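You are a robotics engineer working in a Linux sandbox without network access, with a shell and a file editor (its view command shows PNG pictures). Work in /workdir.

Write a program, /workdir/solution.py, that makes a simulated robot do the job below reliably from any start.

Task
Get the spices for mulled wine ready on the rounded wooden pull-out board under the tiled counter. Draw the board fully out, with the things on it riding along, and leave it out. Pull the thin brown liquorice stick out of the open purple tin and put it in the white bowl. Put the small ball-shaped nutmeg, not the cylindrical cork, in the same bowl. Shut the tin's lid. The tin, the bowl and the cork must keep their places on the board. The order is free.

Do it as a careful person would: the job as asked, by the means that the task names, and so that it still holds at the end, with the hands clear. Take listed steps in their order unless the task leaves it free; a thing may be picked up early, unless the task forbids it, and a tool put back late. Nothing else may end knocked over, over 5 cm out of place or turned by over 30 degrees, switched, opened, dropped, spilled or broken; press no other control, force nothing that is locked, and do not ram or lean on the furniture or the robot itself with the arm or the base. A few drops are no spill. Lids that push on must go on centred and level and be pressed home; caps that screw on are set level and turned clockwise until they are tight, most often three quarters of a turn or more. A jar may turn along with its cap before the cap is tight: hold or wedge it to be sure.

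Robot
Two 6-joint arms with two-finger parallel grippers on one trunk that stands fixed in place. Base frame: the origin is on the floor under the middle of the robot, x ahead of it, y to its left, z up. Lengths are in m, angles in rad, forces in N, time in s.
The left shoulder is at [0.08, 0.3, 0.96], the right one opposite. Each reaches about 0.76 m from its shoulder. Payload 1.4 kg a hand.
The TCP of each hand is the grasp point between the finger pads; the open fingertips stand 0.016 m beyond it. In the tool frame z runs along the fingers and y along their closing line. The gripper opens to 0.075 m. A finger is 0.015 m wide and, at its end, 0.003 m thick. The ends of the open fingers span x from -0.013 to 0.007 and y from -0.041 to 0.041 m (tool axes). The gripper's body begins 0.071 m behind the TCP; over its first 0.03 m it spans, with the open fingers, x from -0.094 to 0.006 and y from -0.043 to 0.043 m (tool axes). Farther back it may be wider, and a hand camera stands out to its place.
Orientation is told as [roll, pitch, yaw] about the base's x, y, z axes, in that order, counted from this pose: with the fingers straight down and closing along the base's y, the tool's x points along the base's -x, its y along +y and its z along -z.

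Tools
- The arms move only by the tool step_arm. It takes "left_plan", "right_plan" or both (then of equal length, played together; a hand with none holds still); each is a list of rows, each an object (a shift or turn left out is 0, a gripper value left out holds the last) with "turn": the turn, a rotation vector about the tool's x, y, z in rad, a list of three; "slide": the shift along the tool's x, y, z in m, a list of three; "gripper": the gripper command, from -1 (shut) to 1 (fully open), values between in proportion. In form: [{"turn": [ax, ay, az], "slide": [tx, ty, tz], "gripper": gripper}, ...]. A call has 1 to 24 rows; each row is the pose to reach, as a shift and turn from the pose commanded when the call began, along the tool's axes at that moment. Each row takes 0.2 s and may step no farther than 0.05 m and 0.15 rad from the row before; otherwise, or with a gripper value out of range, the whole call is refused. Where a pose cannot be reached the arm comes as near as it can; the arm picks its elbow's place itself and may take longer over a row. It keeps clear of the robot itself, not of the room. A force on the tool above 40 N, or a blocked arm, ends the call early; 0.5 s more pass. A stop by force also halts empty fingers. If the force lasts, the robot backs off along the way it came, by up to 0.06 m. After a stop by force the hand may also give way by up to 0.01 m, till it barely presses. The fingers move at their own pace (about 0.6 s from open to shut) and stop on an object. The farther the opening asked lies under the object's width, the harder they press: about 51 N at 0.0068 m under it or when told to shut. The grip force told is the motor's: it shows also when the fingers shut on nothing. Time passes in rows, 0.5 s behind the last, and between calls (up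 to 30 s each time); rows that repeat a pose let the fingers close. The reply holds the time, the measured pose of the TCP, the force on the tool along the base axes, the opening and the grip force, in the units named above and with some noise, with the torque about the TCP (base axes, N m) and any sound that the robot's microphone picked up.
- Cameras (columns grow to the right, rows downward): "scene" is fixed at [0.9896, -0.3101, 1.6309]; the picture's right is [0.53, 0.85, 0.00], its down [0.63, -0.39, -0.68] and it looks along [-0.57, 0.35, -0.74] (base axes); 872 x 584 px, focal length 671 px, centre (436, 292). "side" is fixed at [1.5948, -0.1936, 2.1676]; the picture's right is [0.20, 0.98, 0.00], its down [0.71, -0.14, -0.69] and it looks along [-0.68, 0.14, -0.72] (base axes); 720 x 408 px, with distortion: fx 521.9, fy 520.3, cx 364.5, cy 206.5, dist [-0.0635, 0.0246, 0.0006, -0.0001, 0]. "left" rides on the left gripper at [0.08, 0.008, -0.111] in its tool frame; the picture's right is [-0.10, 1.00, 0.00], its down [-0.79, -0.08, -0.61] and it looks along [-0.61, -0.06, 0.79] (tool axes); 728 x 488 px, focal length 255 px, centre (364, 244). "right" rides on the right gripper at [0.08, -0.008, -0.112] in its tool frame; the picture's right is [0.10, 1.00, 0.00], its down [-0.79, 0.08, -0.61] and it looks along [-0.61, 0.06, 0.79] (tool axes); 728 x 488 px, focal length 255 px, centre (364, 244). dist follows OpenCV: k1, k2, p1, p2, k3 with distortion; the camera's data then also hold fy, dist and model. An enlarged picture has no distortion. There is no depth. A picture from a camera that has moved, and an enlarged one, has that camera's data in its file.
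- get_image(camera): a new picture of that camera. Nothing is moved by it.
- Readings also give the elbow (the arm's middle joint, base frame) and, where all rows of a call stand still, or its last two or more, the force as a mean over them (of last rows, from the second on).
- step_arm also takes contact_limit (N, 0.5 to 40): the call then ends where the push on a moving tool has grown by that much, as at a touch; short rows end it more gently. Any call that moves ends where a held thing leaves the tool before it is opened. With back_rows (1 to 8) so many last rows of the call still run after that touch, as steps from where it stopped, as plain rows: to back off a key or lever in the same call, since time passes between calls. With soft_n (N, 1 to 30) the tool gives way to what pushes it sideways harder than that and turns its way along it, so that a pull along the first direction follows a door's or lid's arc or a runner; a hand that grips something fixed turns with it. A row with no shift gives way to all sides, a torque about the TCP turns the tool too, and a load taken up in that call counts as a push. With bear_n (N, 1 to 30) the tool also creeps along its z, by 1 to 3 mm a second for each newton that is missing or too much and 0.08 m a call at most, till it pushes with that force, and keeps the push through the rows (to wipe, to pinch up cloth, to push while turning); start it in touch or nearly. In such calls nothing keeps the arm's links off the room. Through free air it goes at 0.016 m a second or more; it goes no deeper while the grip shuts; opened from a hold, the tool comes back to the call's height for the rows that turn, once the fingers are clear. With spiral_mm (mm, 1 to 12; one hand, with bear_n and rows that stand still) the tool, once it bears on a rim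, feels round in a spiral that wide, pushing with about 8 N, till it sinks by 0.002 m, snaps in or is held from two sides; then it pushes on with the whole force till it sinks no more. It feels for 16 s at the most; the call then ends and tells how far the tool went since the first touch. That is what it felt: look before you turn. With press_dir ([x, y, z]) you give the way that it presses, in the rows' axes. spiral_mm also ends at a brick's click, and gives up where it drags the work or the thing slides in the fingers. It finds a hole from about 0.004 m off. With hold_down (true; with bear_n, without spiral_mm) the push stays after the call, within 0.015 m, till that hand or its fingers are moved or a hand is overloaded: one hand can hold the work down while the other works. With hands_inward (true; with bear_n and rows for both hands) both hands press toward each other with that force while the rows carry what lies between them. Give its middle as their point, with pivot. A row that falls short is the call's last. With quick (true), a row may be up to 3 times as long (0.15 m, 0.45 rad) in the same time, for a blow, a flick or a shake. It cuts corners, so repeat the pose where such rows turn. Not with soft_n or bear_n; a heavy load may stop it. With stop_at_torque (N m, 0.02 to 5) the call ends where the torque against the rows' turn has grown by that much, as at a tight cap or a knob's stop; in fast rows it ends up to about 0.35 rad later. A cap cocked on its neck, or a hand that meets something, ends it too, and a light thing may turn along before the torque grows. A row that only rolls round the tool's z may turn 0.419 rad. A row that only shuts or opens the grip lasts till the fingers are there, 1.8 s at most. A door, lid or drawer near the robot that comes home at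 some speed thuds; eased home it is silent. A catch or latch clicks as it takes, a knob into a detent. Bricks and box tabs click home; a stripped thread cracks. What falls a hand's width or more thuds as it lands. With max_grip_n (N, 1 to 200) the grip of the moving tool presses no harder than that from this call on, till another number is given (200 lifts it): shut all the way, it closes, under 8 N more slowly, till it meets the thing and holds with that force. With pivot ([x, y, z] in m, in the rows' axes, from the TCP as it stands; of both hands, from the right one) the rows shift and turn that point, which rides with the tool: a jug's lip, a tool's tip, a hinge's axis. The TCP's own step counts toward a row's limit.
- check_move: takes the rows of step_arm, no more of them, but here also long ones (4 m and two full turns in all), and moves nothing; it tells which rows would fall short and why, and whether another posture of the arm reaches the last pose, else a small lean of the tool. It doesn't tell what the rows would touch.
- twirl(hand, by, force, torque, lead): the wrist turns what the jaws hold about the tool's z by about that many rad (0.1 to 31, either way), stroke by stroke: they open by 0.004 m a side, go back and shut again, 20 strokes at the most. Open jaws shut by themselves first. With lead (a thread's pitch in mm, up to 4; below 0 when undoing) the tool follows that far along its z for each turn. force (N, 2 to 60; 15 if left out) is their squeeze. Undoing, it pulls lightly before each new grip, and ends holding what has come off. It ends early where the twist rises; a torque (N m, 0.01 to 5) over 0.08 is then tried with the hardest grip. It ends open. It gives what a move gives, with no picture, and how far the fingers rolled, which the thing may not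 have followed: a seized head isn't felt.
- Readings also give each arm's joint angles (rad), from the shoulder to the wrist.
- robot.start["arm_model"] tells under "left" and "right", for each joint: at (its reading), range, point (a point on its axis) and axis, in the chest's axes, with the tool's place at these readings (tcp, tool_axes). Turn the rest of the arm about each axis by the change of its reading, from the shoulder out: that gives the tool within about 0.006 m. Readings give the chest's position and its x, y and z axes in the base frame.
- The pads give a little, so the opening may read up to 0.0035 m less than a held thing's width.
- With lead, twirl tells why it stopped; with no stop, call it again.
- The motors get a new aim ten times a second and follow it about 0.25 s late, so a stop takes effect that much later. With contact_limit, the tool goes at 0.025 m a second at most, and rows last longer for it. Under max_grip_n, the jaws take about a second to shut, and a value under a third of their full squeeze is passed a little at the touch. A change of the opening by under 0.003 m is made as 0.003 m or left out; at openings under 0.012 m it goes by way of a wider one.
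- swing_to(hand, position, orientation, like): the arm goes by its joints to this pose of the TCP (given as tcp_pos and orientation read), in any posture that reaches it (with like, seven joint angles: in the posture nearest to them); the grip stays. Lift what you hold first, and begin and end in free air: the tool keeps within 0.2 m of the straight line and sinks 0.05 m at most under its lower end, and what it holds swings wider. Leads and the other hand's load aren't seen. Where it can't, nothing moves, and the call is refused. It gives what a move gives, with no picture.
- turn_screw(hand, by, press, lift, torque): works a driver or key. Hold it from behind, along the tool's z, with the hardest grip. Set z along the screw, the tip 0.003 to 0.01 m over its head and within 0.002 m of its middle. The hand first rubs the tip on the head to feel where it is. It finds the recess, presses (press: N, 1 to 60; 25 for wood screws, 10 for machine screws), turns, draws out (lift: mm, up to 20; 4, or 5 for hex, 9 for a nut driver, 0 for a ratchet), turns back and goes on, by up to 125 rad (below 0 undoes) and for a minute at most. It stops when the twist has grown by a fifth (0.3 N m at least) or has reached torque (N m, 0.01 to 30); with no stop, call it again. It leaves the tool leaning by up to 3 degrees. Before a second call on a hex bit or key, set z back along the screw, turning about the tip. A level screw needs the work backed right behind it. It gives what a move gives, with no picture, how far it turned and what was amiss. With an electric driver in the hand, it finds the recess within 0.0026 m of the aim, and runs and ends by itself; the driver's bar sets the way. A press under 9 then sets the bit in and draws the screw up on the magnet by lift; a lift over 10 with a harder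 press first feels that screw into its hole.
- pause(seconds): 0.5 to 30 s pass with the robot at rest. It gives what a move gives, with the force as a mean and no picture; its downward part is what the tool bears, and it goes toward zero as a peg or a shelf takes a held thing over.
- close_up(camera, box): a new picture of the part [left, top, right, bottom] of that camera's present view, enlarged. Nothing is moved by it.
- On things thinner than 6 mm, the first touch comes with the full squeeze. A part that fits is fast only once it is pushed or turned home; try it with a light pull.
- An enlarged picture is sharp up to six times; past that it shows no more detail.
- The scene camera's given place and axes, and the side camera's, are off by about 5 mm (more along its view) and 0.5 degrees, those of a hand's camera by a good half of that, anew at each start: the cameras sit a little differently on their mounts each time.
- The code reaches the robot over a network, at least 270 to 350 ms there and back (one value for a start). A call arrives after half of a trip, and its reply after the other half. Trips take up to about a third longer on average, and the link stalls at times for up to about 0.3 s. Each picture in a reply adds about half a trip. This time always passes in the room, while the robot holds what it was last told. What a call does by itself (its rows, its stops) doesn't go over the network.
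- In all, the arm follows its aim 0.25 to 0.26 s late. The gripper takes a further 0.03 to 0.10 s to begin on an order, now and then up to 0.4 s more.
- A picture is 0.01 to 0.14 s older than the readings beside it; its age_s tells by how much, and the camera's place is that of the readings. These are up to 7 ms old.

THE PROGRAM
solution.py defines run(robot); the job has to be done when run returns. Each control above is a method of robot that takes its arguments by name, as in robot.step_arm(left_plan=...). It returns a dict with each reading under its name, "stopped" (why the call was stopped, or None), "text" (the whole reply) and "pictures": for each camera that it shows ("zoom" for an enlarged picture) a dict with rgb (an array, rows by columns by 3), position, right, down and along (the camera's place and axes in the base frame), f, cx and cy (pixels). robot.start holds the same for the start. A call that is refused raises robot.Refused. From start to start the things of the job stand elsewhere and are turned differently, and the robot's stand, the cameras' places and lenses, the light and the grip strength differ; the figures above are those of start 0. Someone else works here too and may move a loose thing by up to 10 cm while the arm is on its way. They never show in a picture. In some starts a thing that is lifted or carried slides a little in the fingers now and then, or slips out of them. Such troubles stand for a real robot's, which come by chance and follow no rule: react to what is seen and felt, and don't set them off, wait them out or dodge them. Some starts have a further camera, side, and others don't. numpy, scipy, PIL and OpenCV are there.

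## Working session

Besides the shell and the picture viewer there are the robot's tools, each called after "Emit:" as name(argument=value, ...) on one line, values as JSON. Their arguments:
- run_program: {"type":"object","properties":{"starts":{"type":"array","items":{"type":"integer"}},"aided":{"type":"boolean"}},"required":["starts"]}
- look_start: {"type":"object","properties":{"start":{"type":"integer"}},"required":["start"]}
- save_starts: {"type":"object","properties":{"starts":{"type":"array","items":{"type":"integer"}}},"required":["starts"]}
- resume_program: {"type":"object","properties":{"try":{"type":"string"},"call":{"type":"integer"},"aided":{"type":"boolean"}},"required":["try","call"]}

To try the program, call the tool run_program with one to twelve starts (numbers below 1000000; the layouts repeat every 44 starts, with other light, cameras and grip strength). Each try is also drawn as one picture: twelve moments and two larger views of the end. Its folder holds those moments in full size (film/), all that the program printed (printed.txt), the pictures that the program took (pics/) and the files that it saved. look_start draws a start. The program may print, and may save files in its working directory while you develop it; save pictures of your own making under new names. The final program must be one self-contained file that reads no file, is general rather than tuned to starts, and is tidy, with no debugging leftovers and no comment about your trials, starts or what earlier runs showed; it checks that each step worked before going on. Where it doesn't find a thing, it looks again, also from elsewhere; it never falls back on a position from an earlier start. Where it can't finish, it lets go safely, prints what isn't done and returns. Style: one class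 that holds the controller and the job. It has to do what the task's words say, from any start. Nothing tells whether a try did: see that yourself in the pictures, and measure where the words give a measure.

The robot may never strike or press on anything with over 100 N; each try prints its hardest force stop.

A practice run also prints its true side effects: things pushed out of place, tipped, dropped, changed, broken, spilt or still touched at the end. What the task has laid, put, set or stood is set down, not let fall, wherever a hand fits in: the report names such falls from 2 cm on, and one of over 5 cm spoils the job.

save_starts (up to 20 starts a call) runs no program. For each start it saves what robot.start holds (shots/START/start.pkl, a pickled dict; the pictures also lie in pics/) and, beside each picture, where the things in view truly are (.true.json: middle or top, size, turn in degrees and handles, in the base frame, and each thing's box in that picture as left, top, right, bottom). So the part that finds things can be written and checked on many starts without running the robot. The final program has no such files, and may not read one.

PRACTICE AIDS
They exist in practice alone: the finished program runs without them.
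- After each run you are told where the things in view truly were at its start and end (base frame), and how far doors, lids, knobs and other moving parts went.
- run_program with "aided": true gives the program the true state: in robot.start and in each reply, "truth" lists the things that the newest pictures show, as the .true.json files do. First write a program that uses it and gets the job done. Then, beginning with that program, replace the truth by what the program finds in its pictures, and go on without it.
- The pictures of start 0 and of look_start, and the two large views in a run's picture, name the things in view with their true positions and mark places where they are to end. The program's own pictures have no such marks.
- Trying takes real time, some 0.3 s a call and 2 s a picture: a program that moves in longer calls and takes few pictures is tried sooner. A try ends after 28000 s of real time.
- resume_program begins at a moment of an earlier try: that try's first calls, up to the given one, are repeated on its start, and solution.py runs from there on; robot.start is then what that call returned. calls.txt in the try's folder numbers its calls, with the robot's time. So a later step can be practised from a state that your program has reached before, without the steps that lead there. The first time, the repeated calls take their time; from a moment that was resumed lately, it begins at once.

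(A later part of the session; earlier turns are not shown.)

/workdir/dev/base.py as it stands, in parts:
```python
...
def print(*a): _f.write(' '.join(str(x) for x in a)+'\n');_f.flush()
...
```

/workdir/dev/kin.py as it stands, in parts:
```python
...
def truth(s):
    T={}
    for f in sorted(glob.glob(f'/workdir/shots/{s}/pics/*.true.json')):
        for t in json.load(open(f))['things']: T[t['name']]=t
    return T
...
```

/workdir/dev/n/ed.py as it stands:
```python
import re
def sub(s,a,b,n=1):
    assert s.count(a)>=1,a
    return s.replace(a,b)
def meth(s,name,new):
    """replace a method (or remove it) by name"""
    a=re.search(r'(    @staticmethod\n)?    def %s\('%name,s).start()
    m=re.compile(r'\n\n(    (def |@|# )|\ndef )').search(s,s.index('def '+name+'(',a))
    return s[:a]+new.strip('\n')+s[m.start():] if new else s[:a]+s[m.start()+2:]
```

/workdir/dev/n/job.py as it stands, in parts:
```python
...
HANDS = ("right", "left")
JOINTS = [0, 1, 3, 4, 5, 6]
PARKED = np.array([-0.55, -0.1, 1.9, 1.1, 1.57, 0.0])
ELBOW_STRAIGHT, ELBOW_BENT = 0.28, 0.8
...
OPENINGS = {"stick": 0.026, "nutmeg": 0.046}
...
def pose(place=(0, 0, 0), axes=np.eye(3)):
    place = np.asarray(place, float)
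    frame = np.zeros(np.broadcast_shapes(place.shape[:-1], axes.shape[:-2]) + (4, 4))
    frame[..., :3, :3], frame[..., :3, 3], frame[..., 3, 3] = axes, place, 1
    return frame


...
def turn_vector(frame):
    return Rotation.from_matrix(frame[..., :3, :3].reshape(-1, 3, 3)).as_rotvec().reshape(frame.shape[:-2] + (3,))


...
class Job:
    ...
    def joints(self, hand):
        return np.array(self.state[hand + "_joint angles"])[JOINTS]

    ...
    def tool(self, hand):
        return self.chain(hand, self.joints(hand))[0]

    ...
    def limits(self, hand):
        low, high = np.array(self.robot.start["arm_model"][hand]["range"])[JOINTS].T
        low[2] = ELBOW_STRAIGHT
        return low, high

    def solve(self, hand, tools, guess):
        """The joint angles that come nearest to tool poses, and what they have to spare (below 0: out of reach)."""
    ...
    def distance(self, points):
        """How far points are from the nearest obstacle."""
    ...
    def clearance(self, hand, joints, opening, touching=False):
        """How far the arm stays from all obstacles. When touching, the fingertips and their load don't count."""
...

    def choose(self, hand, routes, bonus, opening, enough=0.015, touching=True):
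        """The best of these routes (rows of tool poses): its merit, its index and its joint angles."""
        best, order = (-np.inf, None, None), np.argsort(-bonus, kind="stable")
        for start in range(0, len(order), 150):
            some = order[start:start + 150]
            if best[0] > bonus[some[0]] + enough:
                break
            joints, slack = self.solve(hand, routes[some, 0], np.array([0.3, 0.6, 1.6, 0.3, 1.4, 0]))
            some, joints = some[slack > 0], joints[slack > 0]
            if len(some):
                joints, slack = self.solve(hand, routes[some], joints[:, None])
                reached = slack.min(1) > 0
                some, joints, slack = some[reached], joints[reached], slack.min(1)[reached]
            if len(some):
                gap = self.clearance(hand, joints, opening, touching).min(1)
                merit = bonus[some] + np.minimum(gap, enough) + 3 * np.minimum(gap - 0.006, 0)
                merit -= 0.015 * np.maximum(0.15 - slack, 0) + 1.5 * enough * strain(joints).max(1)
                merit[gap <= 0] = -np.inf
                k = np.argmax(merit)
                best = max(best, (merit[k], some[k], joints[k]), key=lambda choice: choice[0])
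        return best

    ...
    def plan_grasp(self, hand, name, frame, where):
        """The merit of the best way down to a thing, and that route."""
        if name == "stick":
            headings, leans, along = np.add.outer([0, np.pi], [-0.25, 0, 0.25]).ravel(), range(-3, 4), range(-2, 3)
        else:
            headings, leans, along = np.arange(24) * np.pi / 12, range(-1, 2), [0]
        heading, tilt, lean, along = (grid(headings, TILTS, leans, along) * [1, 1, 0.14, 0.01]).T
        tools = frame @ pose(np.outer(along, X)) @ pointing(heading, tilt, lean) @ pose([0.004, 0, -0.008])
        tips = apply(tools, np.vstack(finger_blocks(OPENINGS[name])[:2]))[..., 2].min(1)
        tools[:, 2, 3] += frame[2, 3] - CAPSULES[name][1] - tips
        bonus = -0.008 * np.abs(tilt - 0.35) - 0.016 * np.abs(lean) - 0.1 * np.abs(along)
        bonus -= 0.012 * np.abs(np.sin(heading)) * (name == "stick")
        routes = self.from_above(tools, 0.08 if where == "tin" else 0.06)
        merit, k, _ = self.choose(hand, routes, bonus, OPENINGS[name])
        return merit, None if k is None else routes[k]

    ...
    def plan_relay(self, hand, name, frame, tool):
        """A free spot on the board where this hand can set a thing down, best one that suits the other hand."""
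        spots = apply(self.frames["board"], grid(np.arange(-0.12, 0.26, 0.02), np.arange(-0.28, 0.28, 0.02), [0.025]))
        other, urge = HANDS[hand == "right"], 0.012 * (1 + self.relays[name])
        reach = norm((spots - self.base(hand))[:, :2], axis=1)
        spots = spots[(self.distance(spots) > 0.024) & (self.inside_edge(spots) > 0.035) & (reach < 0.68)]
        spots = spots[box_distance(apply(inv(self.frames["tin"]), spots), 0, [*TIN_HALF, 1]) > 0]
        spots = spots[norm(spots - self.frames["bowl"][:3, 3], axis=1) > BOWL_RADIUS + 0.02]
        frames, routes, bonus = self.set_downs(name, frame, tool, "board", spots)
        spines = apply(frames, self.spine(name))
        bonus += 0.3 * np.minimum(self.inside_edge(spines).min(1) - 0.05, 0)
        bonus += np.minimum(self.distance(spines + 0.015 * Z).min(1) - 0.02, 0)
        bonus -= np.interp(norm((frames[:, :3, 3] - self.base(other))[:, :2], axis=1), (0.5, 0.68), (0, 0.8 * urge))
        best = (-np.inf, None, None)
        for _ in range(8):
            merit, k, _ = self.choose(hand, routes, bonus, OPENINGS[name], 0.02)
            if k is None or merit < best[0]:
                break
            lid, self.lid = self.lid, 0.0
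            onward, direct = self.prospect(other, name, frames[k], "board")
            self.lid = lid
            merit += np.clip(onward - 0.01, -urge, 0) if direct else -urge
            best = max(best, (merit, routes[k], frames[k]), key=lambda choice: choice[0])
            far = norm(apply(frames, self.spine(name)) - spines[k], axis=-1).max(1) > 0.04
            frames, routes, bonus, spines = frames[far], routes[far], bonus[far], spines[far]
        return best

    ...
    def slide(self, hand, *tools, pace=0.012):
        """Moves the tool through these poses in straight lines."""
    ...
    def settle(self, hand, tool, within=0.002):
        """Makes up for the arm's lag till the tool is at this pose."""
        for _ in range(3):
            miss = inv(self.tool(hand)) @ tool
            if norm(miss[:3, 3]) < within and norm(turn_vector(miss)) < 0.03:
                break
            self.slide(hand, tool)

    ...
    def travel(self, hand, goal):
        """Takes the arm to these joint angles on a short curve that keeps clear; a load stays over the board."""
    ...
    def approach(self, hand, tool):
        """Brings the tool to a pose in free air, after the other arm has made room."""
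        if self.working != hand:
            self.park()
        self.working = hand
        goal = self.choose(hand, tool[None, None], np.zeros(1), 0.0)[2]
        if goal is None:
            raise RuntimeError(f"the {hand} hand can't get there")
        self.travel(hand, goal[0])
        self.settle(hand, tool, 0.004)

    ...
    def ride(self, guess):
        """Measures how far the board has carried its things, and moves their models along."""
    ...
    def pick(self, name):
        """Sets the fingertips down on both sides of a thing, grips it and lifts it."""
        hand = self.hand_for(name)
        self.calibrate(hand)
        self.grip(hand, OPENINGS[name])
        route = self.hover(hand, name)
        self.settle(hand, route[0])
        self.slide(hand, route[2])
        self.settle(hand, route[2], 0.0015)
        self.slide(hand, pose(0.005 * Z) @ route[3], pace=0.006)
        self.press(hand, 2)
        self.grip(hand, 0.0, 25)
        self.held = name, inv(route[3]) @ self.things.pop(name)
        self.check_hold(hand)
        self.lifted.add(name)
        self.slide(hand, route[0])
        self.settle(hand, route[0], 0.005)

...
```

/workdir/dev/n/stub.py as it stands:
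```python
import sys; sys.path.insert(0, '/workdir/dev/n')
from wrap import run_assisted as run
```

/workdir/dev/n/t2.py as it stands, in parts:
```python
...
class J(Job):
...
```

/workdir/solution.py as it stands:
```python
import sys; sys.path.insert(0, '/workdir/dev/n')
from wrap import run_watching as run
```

```bash
cd /workdir; for r in runs/033_*; do echo $r; grep -E "tin \[|gaps|press|plan left|plan right" $r/log.txt | cut -c1-200; done
```

```text
runs/033_start115
  4   4.9  look#2 scene 44/60 True dtin [-0.2 -0.5] off [  6.2 -16.5]
  5   4.9   look#3 scene 59/60 True dtin [-0.1  0.3] off [  6.1 -16.2]
 50  75.2   look#7 scene 36/60 True dtin [-0.4 -0.3] off [  6.7 -16.6]
 50  75.2   plan right stick tin -32 tilt 48
 50  75.2   bowlplan right 12
 50  75.2   plan left stick tin -inf 
 54  84.2   plan right stick tin -32 tilt 48
 61  94.8   look#10 scene 0/60 True dtin [ 0.  -0.3] off [  6.7 -16.9]
 62  94.8      tin [0. 0. 0.] 135.0 tool [  1.6 -14.5  75.7] [-0.2  0.1  0.8] F [-15.6   2.1   0.1] gap 20 ['persist', 'bring', 'pick']
 62  94.8   gaps [22.  13.2  7.  -0.2]
 64  98.1      tin [0. 0. 0.] 135.0 tool [  2.7 -14.8  81.7] [-0.   0.1  0.3] F [ 1.3  0.  -1. ] gap 21 ['settle', 'slide', 'play']
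 66  99.6      tin [0. 0. 0.] 135.0 tool [  1.8 -14.4  83.9] [-0.3  0.  -0.2] F [ 4.6  0.3 -1.7] gap 22 ['settle', 'slide', 'play']
 68 101.1      tin [0. 0. 0.] 135.0 tool [  0.9 -14.2  85.4] [-0.3  0.1  0.2] F [ 0.3 -0.4  1.7] gap 23 ['settle', 'slide', 'play']
 70 103.6      tin [0. 0. 0.] 135.0 tool [-2.9 -7.  31.1] [-0.5 -0.3  0.7] F [ 0.7 -2.2  1.2] gap 11 ['pick', 'slide', 'play']
 72 105.0      tin [0. 0. 0.] 135.0 tool [ 1.6 -1.5 22.8] [ 0.3 -0.3  0. ] F [-0.3 -0.4  1.4] gap 6 ['settle', 'slide', 'play']
 74 106.5      tin [0. 0. 0.] 135.0 tool [ 2.7 -3.  20.5] [ 0.6 -0.2 -0.4] F [-7.   1.3  0.3] gap 5 ['settle', 'slide', 'play']
 76 108.2      tin [0. 0. 0.] 135.0 tool [ 1.9 -5.  15.3] [ 0.3  0.2 -0.6] F [ 4.1 -0.4 -1. ] gap 3 ['settle', 'slide', 'play']
 78 109.9      tin [0. 0. 0.] 135.0 tool [-1.6 -1.  14.9] [-0.2 -0.   0.1] F [ 8.9 -1.8  0.3] gap 5 ['pick', 'slide', 'play']
 80 113.2      tin [0. 0. 0.] 135.0 tool [-10.3   1.2  -0.5] [-1.9 -0.6  1.9] F [-3.9 -0.2  3. ] gap -1 ['bring', 'pick', 'press']
 80 113.2   press 2 d [  7.8   4.6 -15.3] tips 803.0 F [2.6 2.9 3. ]
 82 115.5      tin [0. 0. 0.] 135.0 tool [-10.8   2.   -2.3] [-2.  -0.7  2.2] F [ 0.4 -0.1  2.1] gap -3 ['bring', 'pick', 'grip']
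 84 118.4      tin [ 6.4 -2.1  0. ] 135.0 tool [  7.9 -14.   57.7] [ 2.1  0.9 -2.2] F [-7.4  2.1 -1. ] gap 12 ['pick', 'slide', 'play']
 86 120.1      tin [ 6.4 -2.1  0. ] 135.0 tool [  1.7 -14.8  81.3] [ 0.5  0.6 -0.5] F [-0.   0.3 -0.6] gap 22 ['settle', 'slide', 'play']
runs/033_start62
  4   4.8  look#2 scene 83/85 True dtin [-0.4  0.7] off [-2.7  1.7]
  5   4.8   look#3 scene 118/118 True dtin [-0.5 -0.9] off [-3.2  0.8]
  6   4.8   look#4 side 143/152 True dtin [0. 0.] off [-3.2  0.8]
 53  74.9   look#8 scene 114/114 True dtin [-0.6 -0.9] off [-2.3 -1.1]
 53  74.9   plan right stick tin -26 tilt 37
 53  74.9   bowlplan right 13
 53  74.9   plan left stick tin -10 tilt 48
 53  74.9   bowlplan left -inf
 61  89.6   plan left stick tin -13 tilt 48
 66  97.2   look#12 scene 92/92 True dtin [-1.1 -0.2] off [-3.4 -1.3]
 67  97.2      tin [0. 0. 0.] 135.0 tool [  0.5 -12.8  77.9] [-0.1  0.   0.3] F [ 1.1 -7.8 -0.7] gap 24 ['persist', 'bring', 'pick']
 67  97.2   gaps [24.5 16.5 11.7  5.1]
 69 100.2      tin [0. 0. 0.] 135.0 tool [ -0.1 -16.9  66.1] [0.  1.3 0.1] F [ 1.1 -4.9 -1.5] gap 22 ['settle', 'slide', 'play']
 71 101.9      tin [0. 0. 0.] 135.0 tool [  0.7 -13.7  81.4] [-0.1 -0.2  0.3] F [-2.   7.7 -0.4] gap 24 ['settle', 'slide', 'play']
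 73 104.2      tin [0. 0. 0.] 135.0 tool [ 0.3 -3.5 39.8] [-0.1 -1.1  0.3] F [-0.4  0.8  1.3] gap 15 ['pick', 'slide', 'play']
 75 105.9      tin [0. 0. 0.] 135.0 tool [ 0.4 -2.8 24.6] [ 0.  -0.2 -0. ] F [-1.3  4.   0.8] gap 12 ['settle', 'slide', 'play']
 77 107.4      tin [0. 0. 0.] 135.0 tool [-0.3 -6.3 14. ] [ 0.   0.6 -0.2] F [-0.1  2.8 -0.6] gap 9 ['settle', 'slide', 'play']
 79 109.0      tin [0. 0. 0.] 135.0 tool [ 2.1 -5.  23.9] [ 0.2  0.6 -0. ] F [  1.2 -14.5  -0.1] gap 10 ['settle', 'slide', 'play']
 81 111.3      tin [0. 0. 0.] 135.0 tool [-1.5  0.9 11. ] [-0.2 -0.9 -0.1] F [  2.4 -16.1   0.8] gap 7 ['pick', 'slide', 'play']
 83 114.7      tin [0. 0. 0.] 135.0 tool [-2.9  8.3 -0.2] [-0.5 -3.3  0.2] F [-0.1 -3.3  2.6] gap 2 ['bring', 'pick', 'press']
 83 114.7   press 2 d [  6.2  -4.3 -11.2] tips 804.2 F [-2.3  2.4  2.6]
 85 117.2      tin [-0.7  0.7  0. ] 135.0 tool [-1.5 11.5 -1.8] [-0.2 -4.2  0.5] F [ 0.9 -7.3  2.7] gap -2 ['bring', 'pick', 'grip']
 87 120.0      tin [ -0.  -11.3   0. ] 135.0 tool [  1.9 -22.1  51.4] [ 0.6  3.9 -0.7] F [ 1.5 -5.2 -1.4] gap 19 ['pick', 'slide', 'play']
 89 121.9      tin [ -0.  -11.3   0. ] 135.0 tool [ -0.3 -15.   84.2] [-0.2 -0.   0.1] F [-1.2  7.7 -0.4] gap 25 ['settle', 'slide', 'play']
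runs/033_start67
  4   5.0  look#2 scene 53/60 True dtin [-1.   0.5] off [ 5.  -4.3]
  5   5.0   look#3 scene 66/66 True dtin [ 0.2 -0.1] off [ 5.2 -4.4]
  6   5.0   look#4 side 115/122 True dtin [0. 0.] off [ 5.2 -4.4]
 53  79.2   look#9 scene 69/69 True dtin [ 1.1 -0.5] off [ 5.8 -4.1]
 53  79.2   plan right stick tin -inf 
 53  79.2   plan left stick tin -3 tilt 46
 53  79.2   bowlplan left -inf
 61  94.0   plan left stick tin -7 tilt 50
 66 101.2   look#13 scene 70/70 True dtin [-2.2  1. ] off [ 3.6 -3.1]
 67 101.2      tin [0. 0. 0.] 135.0 tool [ -1.3 -16.9  79. ] [-0.3 -1.1  1. ] F [-1.2  5.   1. ] gap 25 ['persist', 'bring', 'pick']
 67 101.2   gaps [26.1 18.3 11.7  5. ]
 69 105.5      tin [0. 0. 0.] 135.0 tool [ -0.3 -19.3  64.3] [ 0.4  2.  -0.1] F [-2.1  7.1  0.3] gap 22 ['settle', 'slide', 'play']
 71 107.4      tin [0. 0. 0.] 135.0 tool [ -1.9 -11.1  85.1] [-0.3 -1.1  0.3] F [ 1.3 -7.3 -1.4] gap 28 ['settle', 'slide', 'play']
 73 109.1      tin [0. 0. 0.] 135.0 tool [ -0.5 -16.2  80.8] [ 0.  -0.2 -0.1] F [  5.7 -14.9  -1.4] gap 26 ['settle', 'slide', 'play']
 75 111.8      tin [0. 0. 0.] 135.0 tool [-1.1 -3.9 27.3] [ 0.2 -0.  -0. ] F [-3.4 11.5 -1.3] gap 14 ['pick', 'slide', 'play']
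 77 113.5      tin [0. 0. 0.] 135.0 tool [-0.  -7.4 18.2] [ 0.3  0.6 -0.2] F [  3.8 -14.2  -0.2] gap 10 ['settle', 'slide', 'play']
 79 115.2      tin [0. 0. 0.] 135.0 tool [-1.1 -2.  30. ] [-0.5 -1.1  0.2] F [-1.5  4.4  0.3] gap 14 ['settle', 'slide', 'play']
 81 117.1      tin [0. 0. 0.] 135.0 tool [-1.  -2.  29.8] [-0.3 -0.4  0. ] F [-0.9  5.7  1.9] gap 14 ['settle', 'slide', 'play']
 83 119.5      tin [0. 0. 0.] 135.0 tool [-0.4 -1.6  5.7] [ 0.   0.1 -0.1] F [-3.   7.6 -0.9] gap 7 ['pick', 'slide', 'play']
 85 123.0      tin [0. 0. 0.] 135.0 tool [-2.2  3.8  0.7] [-0.4 -2.4  0.5] F [-0.5 -1.6  4. ] gap -0 ['bring', 'pick', 'press']
 85 123.0   press 2 d [ 5.1 -2.5 -5. ] tips 804.9 F [-0.8  1.5  4. ]
 87 125.5      tin [0. 0. 0.] 135.0 tool [-1.9  6.6  0.1] [-0.  -2.7  0.6] F [-1.7  5.9  3. ] gap -2 ['bring', 'pick', 'grip']
 89 128.3      tin [-0.  -5.7  0. ] 135.0 tool [  4.2 -22.7  43.6] [ 0.8  3.6 -0.8] F [ 0.4  1.5 -1.5] gap 14 ['pick', 'slide', 'play']
 91 130.7      tin [ 0.7 -6.4  0. ] 135.0 tool [ -0.3 -18.7  75.9] [ 0.1  2.  -0.5] F [-0.3  2.5 -1.5] gap 26 ['settle', 'slide', 'play']
 93 132.8      tin [ 0.7 -6.4  0. ] 135.0 tool [ -2.4 -10.6 101.4] [-0.8 -2.9  0.8] F [  3.5 -14.7  -2.7] gap 33 ['settle', 'slide', 'play']
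 95 134.7      tin [ 0.7 -6.4  0. ] 135.0 tool [ -0.6 -16.4  75.2] [-0.   0.5 -0.1] F [-1.   3.3  0.5] gap 25 ['settle', 'slide', 'play']
runs/033_start73
  4   5.0  look#2 scene 112/119 True dtin [-2.4 -2.3] off [ 3.7 -2.1]
  5   5.0   look#3 scene 66/68 True dtin [4.3 0.2] off [ 8.1 -2. ]
 52  78.1   look#7 scene 54/60 True dtin [-0.2 -2.1] off [ 2.6 -2.6]
 52  78.1   plan right stick tin -23 tilt 37
 52  78.1   bowlplan right 12
 52  78.1   plan left stick tin 3 tilt 39
 52  78.1   bowlplan left -inf
 60  93.1   plan left stick tin 3 tilt 39
 64  99.3      tin [0. 0. 0.] 135.0 tool [ -1.7 -13.9  84.9] [ 0.2  0.4 -0.1] F [ 1.1 -0.3 -0.2] gap 30 ['persist', 'bring', 'pick']
 64  99.3   gaps [27.  19.7 12.3  5.2]
 66 101.8      tin [0. 0. 0.] 135.0 tool [  0.2 -11.5  84. ] [0.2 0.  0.1] F [ 1.1 -3.4  1.2] gap 28 ['settle', 'slide', 'play']
 68 103.4      tin [0. 0. 0.] 135.0 tool [ -0.5 -13.5  74.9] [ 0.3  0.6 -0. ] F [-1.7  7.3  2. ] gap 26 ['settle', 'slide', 'play']
 70 105.0      tin [0. 0. 0.] 135.0 tool [  0.6 -12.8  73.1] [ 0.3  0.4 -0.1] F [-0.6  0.2 -0.3] gap 25 ['settle', 'slide', 'play']
 72 107.4      tin [0. 0. 0.] 135.0 tool [-0.9 -3.7 33.8] [-0.1 -1.  -0.1] F [-0.7  1.6  2.9] gap 16 ['pick', 'slide', 'play']
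 74 109.0      tin [0. 0. 0.] 135.0 tool [-0.8 -4.8 19.4] [-0.2  0.1 -0.2] F [ 2.  -8.6  0.2] gap 12 ['settle', 'slide', 'play']
 76 110.7      tin [0. 0. 0.] 135.0 tool [ 1.2 -2.5 25.2] [-0.  -0.1  0.1] F [  2.9 -15.3  -0.8] gap 12 ['settle', 'slide', 'play']
 78 112.3      tin [0. 0. 0.] 135.0 tool [ 0.9 -1.6 26.6] [-0.1 -0.3  0.1] F [0.1 1.6 1.7] gap 13 ['settle', 'slide', 'play']
 80 114.6      tin [0. 0. 0.] 135.0 tool [ 1.  -2.   5.7] [0.  0.3 0. ] F [-0.  -4.7  1.9] gap 6 ['pick', 'slide', 'play']
 82 118.0      tin [-0.7  0.7  0. ] 135.0 tool [-0.5  4.3  1. ] [-0.2 -1.3  0.2] F [0.8 0.7 3.9] gap 6 ['bring', 'pick', 'press']
 82 118.0   press 2 d [ 5.4 -3.6 -4.7] tips 805.1 F [-0.1 -1.   3.9]
 84 120.4      tin [-0.1  1.4  0. ] 135.0 tool [-0.9  7.4  1.8] [-0.2 -2.   0.3] F [-3.5 11.   4.7] gap 6 ['bring', 'pick', 'grip']
 86 123.2      tin [0. 0. 0.] 135.0 tool [  2.9 -17.7  50.1] [ 0.5  3.4 -0.6] F [ 0.2 -0.6 -2.7] gap 17 ['pick', 'slide', 'play']
 88 125.2      tin [0. 0. 0.] 135.0 tool [  1.1 -14.2  77.2] [0.1 0.6 0.1] F [-2.4 10.4  0. ] gap 24 ['settle', 'slide', 'play']
runs/033_start75
  4   4.9  look#2 scene 67/67 True dtin [1.  0.2] off [-0.1  3.8]
  5   4.9   look#3 scene 82/82 True dtin [-0.2 -0.1] off [-0.3  3.7]
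  6   4.9   look#4 side 142/146 True dtin [0. 0.] off [-0.3  3.7]
 50  74.0   look#8 scene 102/106 True dtin [ 0.  -0.1] off [0.6 4.6]
 50  74.0   plan right stick tin -inf 
 50  74.0   plan left stick tin -12 tilt 48
 50  74.0   bowlplan left -inf
 58  88.5   plan left stick tin -12 tilt 48
 65  98.2      tin [0. 0. 0.] 135.0 tool [  2.6 -24.5  79.2] [-0.5  0.4  0.7] F [-0.7  2.3 -1.6] gap 21 ['persist', 'bring', 'pick']
 65  98.2   gaps [25.  16.4 11.3  4.1]
 67 101.5      tin [0. 0. 0.] 135.0 tool [  0.  -12.2 100.6] [-0.5 -2.   1. ] F [ 2.  -5.6  0. ] gap 28 ['settle', 'slide', 'play']
 69 103.2      tin [0. 0. 0.] 135.0 tool [  1.5 -17.8  68.8] [ 0.3  1.1 -0.1] F [ 3.6 -8.8  0.6] gap 21 ['settle', 'slide', 'play']
 71 104.9      tin [0. 0. 0.] 135.0 tool [  0.4 -13.5  88.1] [-0.1 -0.7 -0. ] F [-0.4  0.3 -0.2] gap 26 ['settle', 'slide', 'play']
 73 107.7      tin [0. 0. 0.] 135.0 tool [-1.7 -3.5 27.1] [ 0.  -0.1 -0.2] F [ 2.  -7.6  1.3] gap 13 ['pick', 'slide', 'play']
 75 109.4      tin [0. 0. 0.] 135.0 tool [ 0.8 -9.1  3.5] [ 0.4  1.6 -0.5] F [-2.8  8.5 -1.2] gap 4 ['settle', 'slide', 'play']
 77 111.2      tin [0. 0. 0.] 135.0 tool [ 0.3 -2.6 34.1] [-0.3 -0.7  0.3] F [ 1.4 -4.9 -0.8] gap 14 ['settle', 'slide', 'play']
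 79 113.0      tin [0. 0. 0.] 135.0 tool [ 0.4 -1.7 32.5] [-0.2 -0.8  0.3] F [-2.6  8.1  0.2] gap 13 ['settle', 'slide', 'play']
 81 115.4      tin [0. 0. 0.] 135.0 tool [0.  0.7 6.8] [ 0.  -0.4  0.1] F [-2.1  5.2 -1.1] gap 4 ['pick', 'slide', 'play']
 83 118.8      tin [-0.7  0.7  0. ] 135.0 tool [-3.8 12.9 -1.1] [-0.7 -4.2  0.9] F [-1.2  5.2  2.6] gap -2 ['bring', 'pick', 'press']
 83 118.8   press 2 d [11.2 -6.1 -7.8] tips 803.3 F [ 4.5 -2.9  2.6]
 85 121.1      tin [-0.7  0.7  0. ] 135.0 tool [-2.1 14.1 -1.3] [-0.5 -4.4  0.9] F [ 1.8 -3.3  3.1] gap -2 ['bring', 'pick', 'grip']
 87 124.1      tin [  1.1 -17.7   0. ] 136.0 tool [  5.2 -25.4  42.4] [ 1.   4.9 -1.2] F [ 0.5  3.1 -2. ] gap 13 ['pick', 'slide', 'play']
 89 125.8      tin [  1.1 -19.1   0. ] 136.0 tool [  4.4 -24.8  50.5] [ 0.7  4.4 -0.9] F [ 0.6  1.9 -3.2] gap 14 ['settle', 'slide', 'play']
 91 127.8      tin [  1.1 -19.1   0. ] 136.0 tool [  0.2 -15.1  81.4] [-0.1  0.2 -0.2] F [-0.1  0.4  0.6] gap 25 ['settle', 'slide', 'play']
```

```bash
cd /workdir/dev/n; export OMP_NUM_THREADS=1 OPENBLAS_NUM_THREADS=1; python3 - <<'E'
from ed import *
s=open('job.py').read()
s=sub(s,'''        self.lifted.add(name)
        self.slide(hand, route[0])
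''','''        self.lifted.add(name)
        self.slide(hand, route[0] @ inv(route[3]) @ self.tool(hand))
''')
s=sub(s,'''        """Makes up for the arm's lag till the tool is at this pose."""
        for _ in range(3):
            miss = inv(self.tool(hand)) @ tool
            if norm(miss[:3, 3]) < within and norm(turn_vector(miss)) < 0.03:
                break
''','''        """Makes up for the arm's lag till the tool is at this pose; its height counts less."""
        for _ in range(3):
            now = self.tool(hand)
            if norm((tool - now)[:3, 3] * [1, 1, 0.4]) < within and norm(turn_vector(inv(now) @ tool)) < 0.03:
                break
''')
s=sub(s,'''    def choose(self, hand, routes, bonus, opening, enough=0.015, touching=True):
        """The best of these routes (rows of tool poses): its merit, its index and its joint angles."""
''','''    def choose(self, hand, routes, bonus, opening, enough=0.015, touching=True, least=0.0):
        """The best of these routes (rows of tool poses): its merit, its index and its joint angles.

        A route must be in reach and have the least clearance; more than enough brings no further merit.
        """
''')
s=sub(s,'merit[gap <= 0] = -np.inf','merit[gap <= least] = -np.inf')
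s=sub(s,'merit, k, _ = self.choose(hand, routes, bonus, OPENINGS[name])','merit, k, _ = self.choose(hand, routes, bonus, OPENINGS[name], least=-0.01 * (where == "tin"))')
open('job.py','w').write(s)
E
cat > t13.py <<'E'
from t2 import *
for n in map(int,sys.argv[1:]):
  for dx,dy in((0,0),(.015,-.015),(.02,0),(.03,-.02),(.04,0),(.03,.03)):
    j=J(n);j.ride(.15*j.frames['board'][:3,0]+[dx,dy,0]);o=[]
    for h in HANDS:
        m,r=j.plan_grasp(h,'stick',j.things['stick'],'tin')
        if r is None:o.append(h+' -');continue
        q=j.choose(h,r[None],np.zeros(1),.026,least=-1)[2];g=j.clearance(h,q,.026,True);l=inv(j.things['stick'])@r[-1]
        o.append('%s m%.0f gap %.0f tilt %.0f dir %s along %.0f q %s'%(h,m*1e3,g.min()*1e3,np.degrees(np.arccos(-r[-1][2,2])),l[:2,2].round(2),l[0,3]*1e3,q[:,2:5].round(2)[[0,-1]].tolist()))
    print(n,j.things['stick'][:2,3],' | '.join(o),flush=True)
E
python3 t13.py 27 31 18; python3 -c "
from t2 import *
j=J(0);print(j.limits('left'))
import kin
for n in range(32):
    T=kin.truth(n);print(n,np.array(T['sweet tin']['centre'][:2])-.106,np.array(T['soup bowl']['centre'][:2])-.106,np.array(T['nutmeg']['centre'][:2])-.106)"
```

```text
27 [ 0.606 -0.09 ] right m-29 gap -0 tilt 40 dir [0.62 0.14] along -8 q [[0.59, 1.1, 2.16], [0.84, 0.81, 2.16]] | left m-11 gap 3 tilt 50 dir [0.77 0.  ] along 1 q [[0.75, 0.46, 1.42], [0.74, 0.31, 1.42]]
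27 [ 0.621 -0.105] right m-33 gap -0 tilt 40 dir [0.62 0.14] along -8 q [[0.48, 1.13, 2.15], [0.77, 0.82, 2.14]] | left m-38 gap -3 tilt 50 dir [0.77 0.  ] along -19 q [[0.73, 0.47, 1.42], [0.72, 0.32, 1.42]]
27 [ 0.626 -0.09 ] right m-39 gap -3 tilt 48 dir [0.72 0.18] along 2 q [[0.65, 0.91, 2.27], [0.82, 0.64, 2.26]] | left m-37 gap -3 tilt 50 dir [0.77 0.  ] along -9 q [[0.63, 0.52, 1.4], [0.61, 0.37, 1.41]]
27 [ 0.636 -0.11 ] right m-38 gap -3 tilt 48 dir [0.72 0.18] along 2 q [[0.7, 0.85, 2.25], [0.84, 0.6, 2.24]] | left m-55 gap -6 tilt 50 dir [0.74 0.19] along -28 q [[0.68, 0.49, 1.64], [0.65, 0.34, 1.64]]
27 [ 0.646 -0.09 ] right m-54 gap -7 tilt 49 dir [0.68 0.32] along -8 q [[0.91, 0.63, 2.16], [0.99, 0.41, 2.14]] | left m-50 gap -3 tilt 50 dir [0.76 0.09] along -19 q [[0.57, 0.55, 1.51], [0.53, 0.4, 1.51]]
27 [ 0.636 -0.06 ] right m-54 gap -7 tilt 49 dir [0.68 0.32] along -8 q [[0.8, 0.71, 2.19], [0.91, 0.48, 2.18]] | left m-16 gap 3 tilt 50 dir [0.77 0.  ] along 1 q [[0.56, 0.56, 1.36], [0.54, 0.41, 1.37]]
31 [ 0.635 -0.048] right m-56 gap -7 tilt 50 dir [0.7  0.32] along 2 q [[0.77, 0.7, 2.22], [0.86, 0.47, 2.21]] | left m-13 gap 3 tilt 50 dir [0.77 0.  ] along 1 q [[0.69, 0.5, 1.35], [0.68, 0.35, 1.36]]
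31 [ 0.65  -0.063] right m-57 gap -7 tilt 50 dir [0.7  0.32] along 2 q [[0.71, 0.7, 2.2], [0.8, 0.48, 2.19]] | left m-40 gap -3 tilt 50 dir [0.77 0.  ] along -19 q [[0.67, 0.51, 1.35], [0.66, 0.36, 1.36]]
31 [ 0.655 -0.048] right m-68 gap -8 tilt 50 dir [0.7  0.32] along -8 q [[0.48, 0.84, 2.22], [0.64, 0.58, 2.21]] | left m-39 gap -3 tilt 50 dir [0.77 0.  ] along -19 q [[0.71, 0.5, 1.33], [0.7, 0.34, 1.34]]
31 [ 0.665 -0.068] right m-63 gap -7 tilt 50 dir [0.7  0.32] along 2 q [[0.51, 0.79, 2.19], [0.64, 0.55, 2.17]] | left m-56 gap -6 tilt 50 dir [0.74 0.19] along -28 q [[0.67, 0.49, 1.57], [0.63, 0.35, 1.57]]
31 [ 0.675 -0.048] right - | left m-55 gap -6 tilt 50 dir [0.74 0.19] along -28 q [[0.69, 0.48, 1.54], [0.66, 0.34, 1.54]]
31 [ 0.665 -0.018] right - | left m-37 gap -3 tilt 50 dir [0.77 0.  ] along -9 q [[0.59, 0.56, 1.29], [0.59, 0.41, 1.3]]
18 [ 0.606 -0.101] right m-29 gap -1 tilt 40 dir [0.62 0.14] along -8 q [[0.7, 1.04, 2.16], [0.91, 0.76, 2.15]] | left m-13 gap 3 tilt 50 dir [0.77 0.  ] along 1 q [[0.65, 0.51, 1.43], [0.63, 0.36, 1.44]]
18 [ 0.621 -0.116] right m-31 gap -1 tilt 43 dir [0.66 0.17] along -8 q [[0.75, 0.92, 2.18], [0.91, 0.66, 2.17]] | left m-43 gap -4 tilt 50 dir [0.77 0.  ] along -19 q [[0.63, 0.52, 1.43], [0.6, 0.37, 1.44]]
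18 [ 0.626 -0.101] right m-35 gap -2 tilt 48 dir [0.72 0.18] along 2 q [[0.75, 0.84, 2.26], [0.89, 0.59, 2.25]] | left m-41 gap -4 tilt 50 dir [0.77 0.  ] along -19 q [[0.7, 0.49, 1.41], [0.68, 0.33, 1.42]]
18 [ 0.636 -0.121] right m-34 gap -2 tilt 48 dir [0.72 0.18] along 2 q [[0.78, 0.8, 2.24], [0.91, 0.55, 2.23]] | left m-60 gap -6 tilt 50 dir [0.74 0.19] along -28 q [[0.55, 0.55, 1.66], [0.5, 0.42, 1.65]]
18 [ 0.646 -0.101] right m-50 gap -5 tilt 37 dir [0.54 0.28] along -18 q [[0.6, 0.96, 1.99], [0.8, 0.7, 1.98]] | left m-57 gap -6 tilt 50 dir [0.74 0.19] along -28 q [[0.63, 0.51, 1.63], [0.59, 0.37, 1.62]]
(array([-2.583, -1.536,  0.28 , -1.536,  0.035, -2.059]), array([3.019, 2.059, 3.054, 1.536, 3.107, 2.059]))
0 [0.45  0.074] [ 0.55 -0.15] [ 0.386 -0.015]
1 [0.575 0.019] [ 0.61  -0.143] [ 0.504 -0.08 ]
2 [0.435 0.088] [ 0.494 -0.112] [ 0.357 -0.001]
3 [0.601 0.035] [ 0.664 -0.19 ] [ 0.54  -0.042]
4 [ 0.555 -0.032] [ 0.591 -0.194] [ 0.419 -0.023]
5 [0.441 0.012] [ 0.511 -0.186] [ 0.355 -0.07 ]
6 [ 0.561 -0.037] [ 0.596 -0.2  ] [ 0.507 -0.112]
7 [0.523 0.071] [ 0.626 -0.175] [ 0.45  -0.012]
8 [ 0.533 -0.009] [ 0.568 -0.172] [ 0.392 -0.006]
9 [0.467 0.057] [ 0.535 -0.154] [ 0.429 -0.028]
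10 [ 0.49  -0.037] [ 0.551 -0.237] [ 0.385 -0.08 ]
11 [ 0.464 -0.011] [ 0.499 -0.174] [ 0.37  -0.063]
12 [0.453 0.07 ] [ 0.52  -0.145] [ 0.392 -0.027]
13 [ 0.546 -0.023] [ 0.602 -0.2  ] [ 0.478 -0.08 ]
14 [ 0.531 -0.008] [ 0.566 -0.17 ] [ 0.421 -0.062]
15 [0.45  0.026] [ 0.486 -0.136] [0.342 0.017]
16 [0.412 0.111] [ 0.448 -0.093] [0.348 0.056]
17 [0.518 0.023] [ 0.554 -0.139] [ 0.439 -0.041]
18 [ 0.61  -0.098] [ 0.665 -0.327] [ 0.536 -0.144]
19 [ 0.54  -0.016] [ 0.575 -0.179] [0.416 0.02 ]
20 [0.499 0.074] [ 0.593 -0.164] [ 0.406 -0.007]
21 [ 0.6   -0.006] [ 0.635 -0.168] [0.408 0.017]
22 [ 0.534 -0.081] [ 0.569 -0.244] [ 0.395 -0.111]
23 [ 0.625 -0.031] [ 0.661 -0.194] [ 0.535 -0.105]
24 [0.487 0.036] [ 0.552 -0.16 ] [ 0.428 -0.024]
25 [0.497 0.097] [ 0.553 -0.099] [0.451 0.007]
26 [0.578 0.016] [ 0.614 -0.147] [ 0.485 -0.042]
27 [ 0.61  -0.086] [ 0.645 -0.249] [ 0.477 -0.087]
28 [0.438 0.086] [ 0.473 -0.077] [0.379 0.03 ]
29 [ 0.574 -0.051] [ 0.61  -0.213] [ 0.396 -0.038]
30 [0.496 0.098] [ 0.563 -0.092] [ 0.464 -0.017]
31 [ 0.639 -0.044] [ 0.674 -0.207] [ 0.458 -0.005]Traceback (most recent call last):
  File "/workdir/dev/n/t13.py", line 8, in <module>
    q=j.choose(h,r[None],np.zeros(1),.026,least=-1)[2];g=j.clearance(h,q,.026,True);l=inv(j.things['stick'])@r[-1]
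                                                         ~~~~~~~~~~~^^^^^^^^^^^^^^^
  File "/workdir/dev/n/job.py", line 350, in clearance
    tool, pivots, _ = self.chain(hand, joints)
                      ~~~~~~~~~~^^^^^^^^^^^^^^
  File "/workdir/dev/n/job.py", line 256, in chain
    frame = np.broadcast_to(pose(error[6:]) @ self.chest, joints.shape[:-1] + (4, 4))
                                                          ^^^^^^^^^^^^
AttributeError: 'NoneType' object has no attribute 'shape'
```

```bash
cd /workdir/dev/n; export OMP_NUM_THREADS=1 OPENBLAS_NUM_THREADS=1; python3 - <<'E'
from ed import *
s=open('job.py').read()
s=sub(s,'''        goal = self.choose(hand, tool[None, None], np.zeros(1), 0.0)[2]
        if goal is None:
            raise RuntimeError(f"the {hand} hand can't get there")
        self.travel(hand, goal[0])
''','''        goal, slack = self.solve(hand, tool, REACHING)
        if slack < -0.02:
            raise RuntimeError(f"the {hand} hand can't get there")
        self.travel(hand, goal)
''')
s=sub(s,'np.array([0.3, 0.6, 1.6, 0.3, 1.4, 0])','REACHING')
s=sub(s,'PARKED = np.array([-0.55, -0.1, 1.9, 1.1, 1.57, 0.0])','PARKED, REACHING = np.array([[-0.55, -0.1, 1.9, 1.1, 1.57, 0.0], [0.3, 0.6, 1.6, 0.3, 1.4, 0.0]])')
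s=sub(s,'''        """The best of these routes (rows of tool poses): its merit, its index and its joint angles.
''','''        """The best of these routes (rows of tool poses): its merit and its index.
''')
s=sub(s,'best, order = (-np.inf, None, None), np.argsort(-bonus, kind="stable")','best, order = (-np.inf, None), np.argsort(-bonus, kind="stable")')
s=sub(s,'''                k = np.argmax(merit)
                best = max(best, (merit[k], some[k], joints[k]), key=lambda choice: choice[0])
''','''                best = max(best, (merit.max(), some[merit.argmax()]), key=lambda choice: choice[0])
''')
s=s.replace('merit, k, _ = self.choose','merit, k = self.choose')
open('job.py','w').write(s)
E
grep -n "choose(" job.py; cat mv.py; python3 mv.py 030_start56; grep -n "" /workdir/runs/030_start56/log.txt | tail -50 | cut -c1-190
```

```text
379:    def choose(self, hand, routes, bonus, opening, enough=0.015, touching=True, least=0.0):
422:        merit, k = self.choose(hand, routes, bonus, OPENINGS[name], least=-0.01 * (where == "tin"))
445:        merit, k = self.choose(hand, routes, bonus, 2 * CAPSULES[name][1] + 0.012)
468:            merit, k = self.choose(hand, routes, bonus, OPENINGS[name], 0.02)
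719:        k = self.choose(hand, tools[:, None], bonus, self.opening(hand), 0.055, False)[1]
952:        k = self.choose(hand, routes, bonus, FULLY_OPEN, 0.02, False)[1]
1105:        plans = {hand: self.choose(hand, routes[:, :-1], bonus - 0.01 * (hand == "left"), 0.0) for hand in HANDS}
# true displacements of things between the logged views
import pickle,glob,sys
import numpy as np
for pat in sys.argv[1:]:
 for r in sorted(glob.glob('/workdir/runs/'+pat)):
  last={};o=[]
  for f in sorted(glob.glob(r+'/v*.pkl')):
    d=pickle.load(open(f,'rb'));T=d['T']
    for n in ('sweet tin','soup bowl','cork','nutmeg','liquorice root'):
        if n in d['fresh'] and 'pull-out board' in T:
            b=T['pull-out board'].get('now',.05);c=np.array(T[n]['centre'][:2])+(b-.05)*np.array([1,1])/2**.5
            if n in last and .004<np.linalg.norm(c-last[n])<.11 and abs(T[n]['centre'][2]-last[n+'z'])<.003 and not(n[0] in 'nl' and T[n]['centre'][2]>.812): o.append('%s %s t%.0f %s'%(f[-7:-4],n[-6:],d['state']['time_s'],((c-last[n])*1e3).round()))
            last[n]=c;last[n+'z']=T[n]['centre'][2]
  print(r[14:],*o,sep=' | ')
030_start56 | 011 e root t120 [ 0. 14.] | 031 p bowl t344 [ 10. -11.] | 031 nutmeg t344 [ 10. -11.] | 036 p bowl t405 [-3. 10.] | 036 nutmeg t405 [-4.  9.]
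110:178 316.3   grasp miss [ 1.3 -2.3  0.1] [ 0.5 -0.  -1. ]
111:180 319.7  > put_down left
112:180 319.7   bowlplan left -inf
113:180 319.7   bowlplan right 13
114:180 319.7   relay 12
115:184 331.9   travel left gap 8 (ends 44 8) miss [-1.7  1.7 -1.2]
116:185 331.9   look#29 scene 89/95 True dtin [0.7 0.5] off [-7.1  7.6]
117:186 331.9   look#30 left 156/176 OK d [-0.8 -2.6  1.2] [-0.2 -0.4 -0.5] err [ 1.2  0.2 -0.5 -1.1  2.3  3.4] [-12.9  10.4   1.2]
118:192 342.0   grip left 0.023 -> 0.0231 F [ 3.4 -3.3  5.4]
119:193 344.0  > locate stick
120:194 344.0   look#31 left 134/141 OK d [-0.2 -0.1 -0.7] [-0.   0.  -0.1] err [ 1.2  0.3 -0.5 -1.2  2.2  3.3] [-13.   10.7   1.3]
121:194 344.0     rec stick board nears:0.60 tin:0.01 bow:0.00 boa:0.60 err [-2. -2.  0.] dyaw -1 
122:194 344.0  > pick stick
123:194 344.0   plan right stick board 14 tilt 21
124:194 344.0   bowlplan right 13
125:194 344.0   plan left stick board 14 tilt 21
126:194 344.0   bowlplan left -inf
127:201 360.4   look#32 right 132/179 OK d [ 0.6 -1.2 -1. ] [-0.1  0.1 -0.6] err [ 0.7  0.4 -0.4  0.5 -0.   2.8] [-2.7  1.1 -1.2]
128:202 362.8   grip right 0.026 -> 0.0260 F [ 0.  -0.1  0.9]
129:202 362.8   plan right stick board 14 tilt 21
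130:206 369.9   look#33 right 163/181 OK d [-3.   0.8  0.6] [0.3 0.5 0.3] err [ 0.6  0.1  0.1  0.5 -0.6  2.5] [-3.5  2.3 -0.7]
131:206 369.9     rec stick board nears:0.60 tin:0.02 bow:0.00 boa:0.60 err [-0. -3.  0.] dyaw 0 
132:211 378.9   press 2 d [-0.4 -0.3 -7.1] tips 799.3 F [2.3 2.5 4.5]
133:212 380.8   grip right 0.000 -> 0.0091 F [-1.1 -0.6  3.6]
134:212 380.8   grasp miss [ 0.4 -2.6  0.8] [ 0.3 -0.4 -0.5]
135:214 384.0  > put_down right
136:214 384.0   bowlplan right 13
137:216 393.8   travel right gap 5 (ends 5 29) miss [-1.9 -0.7  2.4]
138:217 393.8   look#34 scene 70/77 True dtin [-0.1 -0.1] off [-7.2  7.5]
139:218 393.8   look#35 right 100/100 OK d [ 2.4 -0.8 -0.6] [ 0.1 -0.4  0. ] err [ 0.5  0.2  0.2 -0.1 -0.5  2.3] [-3.4  1.7 -0. ]
140:224 402.8   grip right 0.023 -> 0.0231 F [-2.  -1.4 -1. ]
141:225 404.8  > locate stick
142:226 404.8   look#36 right 20/108 NOMATCH d [0. 0. 0.] [-0. -0.  0.] err [ 0.5  0.2  0.2 -0.1 -0.5  2.3] [-3.4  1.7 -0. ]
143:226 404.8     rec stick bowl nears:0.29 tin:0.00 bow:0.29 boa:0.29 err [ 6.  0. 11.] dyaw 2 
144:226 404.8  > draw_board
145:229 412.0   look#37 scene 89/89 True dtin [-0.3 -0.2] off [-7.5  7.2]
146:229 412.0  > locate stick
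147:230 412.0   look#38 scene 93/93 True dtin [-0. -0.] off [-7.5  7.2]
148:230 412.0     rec stick bowl nears:0.47 tin:0.00 bow:0.47 boa:0.28 err [ 3. -3.  6.] dyaw 1 
149:230 412.0  > shut_lid
150:231 412.0   lid#39 0 -0.0
151:231 412.0  > locate nutmeg
152:232 412.0   look#40 scene 93/93 True dtin [0.  0.1] off [-7.5  7.2]
153:232 412.0     rec nutmeg bowl nearn:0.39 tin:0.00 bow:0.39 boa:0.26 err [10. -4.  9.] 
154:232 412.0  > locate stick
155:233 412.0   look#41 scene 93/93 True dtin [ 0. -0.] off [-7.5  7.2]
156:233 412.0     rec stick bowl nears:0.49 tin:0.00 bow:0.48 boa:0.28 err [ 5. -4.  5.] dyaw 1 
157:234 412.0  look#42 scene 93/93 True dtin [-0.1  0.1] off [-7.5  7.2]
158:234 412.0  PRINT Done.
159:234 412.0  cpu 62
```

```bash
cd /workdir/dev/n; export OMP_NUM_THREADS=1 OPENBLAS_NUM_THREADS=1; python3 - <<'E'
from ed import *
s=open('job.py').read()
s=sub(s,'''        bonus += np.minimum(self.distance(spines + 0.015 * Z).min(1) - 0.02, 0)
''','''        bonus += np.minimum(np.min([self.distance(spines + rise * Z) for rise in (0.015, 0.055)], (0, 2)) - 0.02, 0)
''')
open('job.py','w').write(s)
E
awk 'length>120' job.py; cp job.py job_v8.py; cp stub.py /workdir/solution.py
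(python3 t2.py $(seq 0 2 31) > o1.txt 2>&1 &) ; python3 t2.py $(seq 1 2 31) > o2.txt 2>&1; sleep 20; cat o1.txt o2.txt | grep -v '^Done' | sort -n | sed 's/ e[01]\.[0-9]*//g; s/ J5=0\.[0-9]*//g'
```

```text
0 pull v0.17 | L stick m10 tilt21 | ->board m4 | lid R | R nutmeg m13 tilt22 | ->bowl m15 | R stick m3 tilt21 | ->bowl m11 34s
1 pull v-0.00 | L stick m6 tilt28 | ->board m15 | lid R | R nutmeg m13 tilt22 | ->bowl m12 | R stick m10 tilt29 | ->bowl m13 24s
2 pull v0.12 | L stick m11 tilt21 | carry[gap 13 zmax 245 edge 28] | ->bowl m6 | TRAVEL 14 | lid R | R nutmeg m13 tilt22 | ->bowl m8 24s
3 pull v0.03 | L stick m5 tilt34 | ->board m11 | lid R | R nutmeg m13 tilt22 | ->bowl m6 | R stick m8 tilt32 | ->bowl m10 25s
4 pull v-0.00 | L stick m6 tilt34 | ->board m19 | lid R | R nutmeg m13 tilt22 | ->bowl m15 | R stick m13 tilt21 | ->bowl m10 28s
5 pull v0.12 | (22/22 z207) | R stick m8 tilt21 | carry[gap 30 zmax 218 edge 76] | ->bowl m14 | lid R | R nutmeg m13 tilt22 | ->bowl m8 23s
6 pull v0.03 | L stick m5 tilt34 | ->board m19 | lid R | R nutmeg m11 tilt29 | ->bowl m13 | R stick m14 tilt14 | ->bowl m7 30s
7 pull v-0.03 | L stick m11 tilt21 | ->board m-3 | lid R | R nutmeg m13 tilt22 | ->bowl m12 | L stick m13 tilt21 | ->board m10 | R stick m13 tilt14 | ->bowl m5 47s
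8 pull v0.03 | L stick m8 tilt28 | ->board m19 | lid R | R nutmeg m13 tilt22 | ->bowl m15 | R stick m14 tilt14 | ->bowl m8 30s
9 pull v0.15 | L stick m10 tilt21 | ->board m-1 | lid R | R nutmeg m12 tilt29 | ->bowl m14 | L stick m14 tilt14 | ->board m13 | R stick m14 tilt14 | ->bowl m11 43s
10 pull v0.15 | R stick m8 tilt21 | carry[gap 29 zmax 231 edge 83] | ->bowl m14 | lid R | R nutmeg m13 tilt22 | ->bowl m8 22s
11 pull v0.17 | R stick m8 tilt21 | carry[gap 20 zmax 233 edge 64] | ->bowl m14 | lid R | R nutmeg m13 tilt22 | ->bowl m8 25s
12 pull v0.10 | L stick m12 tilt21 | ->board m-1 | lid R | R nutmeg m13 tilt22 | ->bowl m15 | L stick m14 tilt14 | ->board m11 | R stick m14 tilt14 | ->bowl m11 50s
13 pull v0.03 | L stick m7 tilt28 | ->board m19 | lid R | R nutmeg m12 tilt21 | ->bowl m13 | R stick m13 tilt21 | ->bowl m11 29s
14 pull v0.15 | L stick m9 tilt21 | ->board m17 | lid R | R nutmeg m13 tilt22 | ->bowl m15 | R stick m13 tilt22 | ->bowl m10 26s
15 pull v0.12 | L stick m12 tilt21 | ->board m14 | lid R | R nutmeg m12 tilt29 | ->bowl m14 | R stick m9 tilt32 | ->bowl m11 35s
16 pull v0.12 | L stick m12 tilt21 | carry[gap 22 zmax 234 edge 53] | ->bowl m13 | lid R | R nutmeg m11 tilt28 | ->bowl m10 26s
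17 pull v0.12 | L stick m12 tilt21 | ->board m10 | lid R | R nutmeg m13 tilt22 | ->bowl m14 | R stick m7 tilt39 | ->bowl m10 28s
18 pull v-0.00 | L stick m-13 tilt50 | ->board m14 | lid R | R nutmeg m11 tilt28 | ->bowl m9 | R stick m12 tilt28 | ->bowl m6 28s
19 pull v-0.00 | L stick m8 tilt28 | ->board m18 | lid R | R nutmeg m13 tilt22 | ->bowl m15 | R stick m11 tilt22 | ->bowl m11 23s
20 pull v0.05 | L stick m11 tilt21 | carry[gap 20 zmax 247 edge 24] | ->board m20 | lid R | R nutmeg m13 tilt22 | ->bowl m15 | R stick m14 tilt14 | ->bowl m6 24s
21 pull v0.03 | L stick m2 tilt34 | ->board m18 | lid R | R nutmeg m13 tilt22 | ->bowl m12 | R stick m13 tilt21 | ->bowl m7 22s
22 pull v-0.03 | R stick m5 tilt34 | carry[gap 20 zmax 215 edge 70] | ->bowl m14 | lid R | R nutmeg m13 tilt22 | ->bowl m7 20s
23 pull v-0.00 | L stick m-6 tilt46 | ->board m17 | lid R | R nutmeg m13 tilt22 | ->bowl m6 | R stick m10 tilt26 | ->bowl m8 24s
24 pull v0.15 | L stick m12 tilt21 | ->board m6 | lid R | R nutmeg m11 tilt28 | ->bowl m15 | R stick m4 tilt47 | ->bowl m10 31s
25 pull v0.10 | L stick m11 tilt21 | ->board m-2 | lid R | R nutmeg m13 tilt22 | ->bowl m14 | L stick m13 tilt21 | ->board m4 | R stick m13 tilt22 | ->bowl m11 36s
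26 pull v-0.00 | L stick m5 tilt34 | ->board m16 | lid R | R nutmeg m13 tilt22 | ->bowl m13 | R stick m10 tilt26 | ->bowl m13 24s
27 pull v0.03 | L stick m-11 tilt50 | ->board m20 | lid R | R nutmeg m13 tilt22 | ->bowl m12 | R stick m14 tilt14 | ->bowl m1 24s
28 pull v0.12 | L stick m10 tilt21 | carry[gap 13 zmax 234 edge 44] | ->bowl m4 | lid R | L nutmeg m11 tilt28 | ->bowl m4 24s
29 pull v0.03 | L stick m2 tilt39 | ->board m20 | lid R | R nutmeg m13 tilt22 | ->bowl m12 | R stick m14 tilt14 | ->bowl m8 24s
30 pull v0.10 | L stick m11 tilt21 | ->board m-2 | lid R | R nutmeg m13 tilt22 | ->bowl m15 | L stick m13 tilt21 | ->board m3 | R stick m13 tilt21 | ->bowl m10 35s
31 pull v0.03 | L stick m-13 tilt50 | ->board m17 | lid R | R nutmeg m13 tilt22 | ->bowl m6 | R stick m10 tilt26 | ->bowl m6 22s
```

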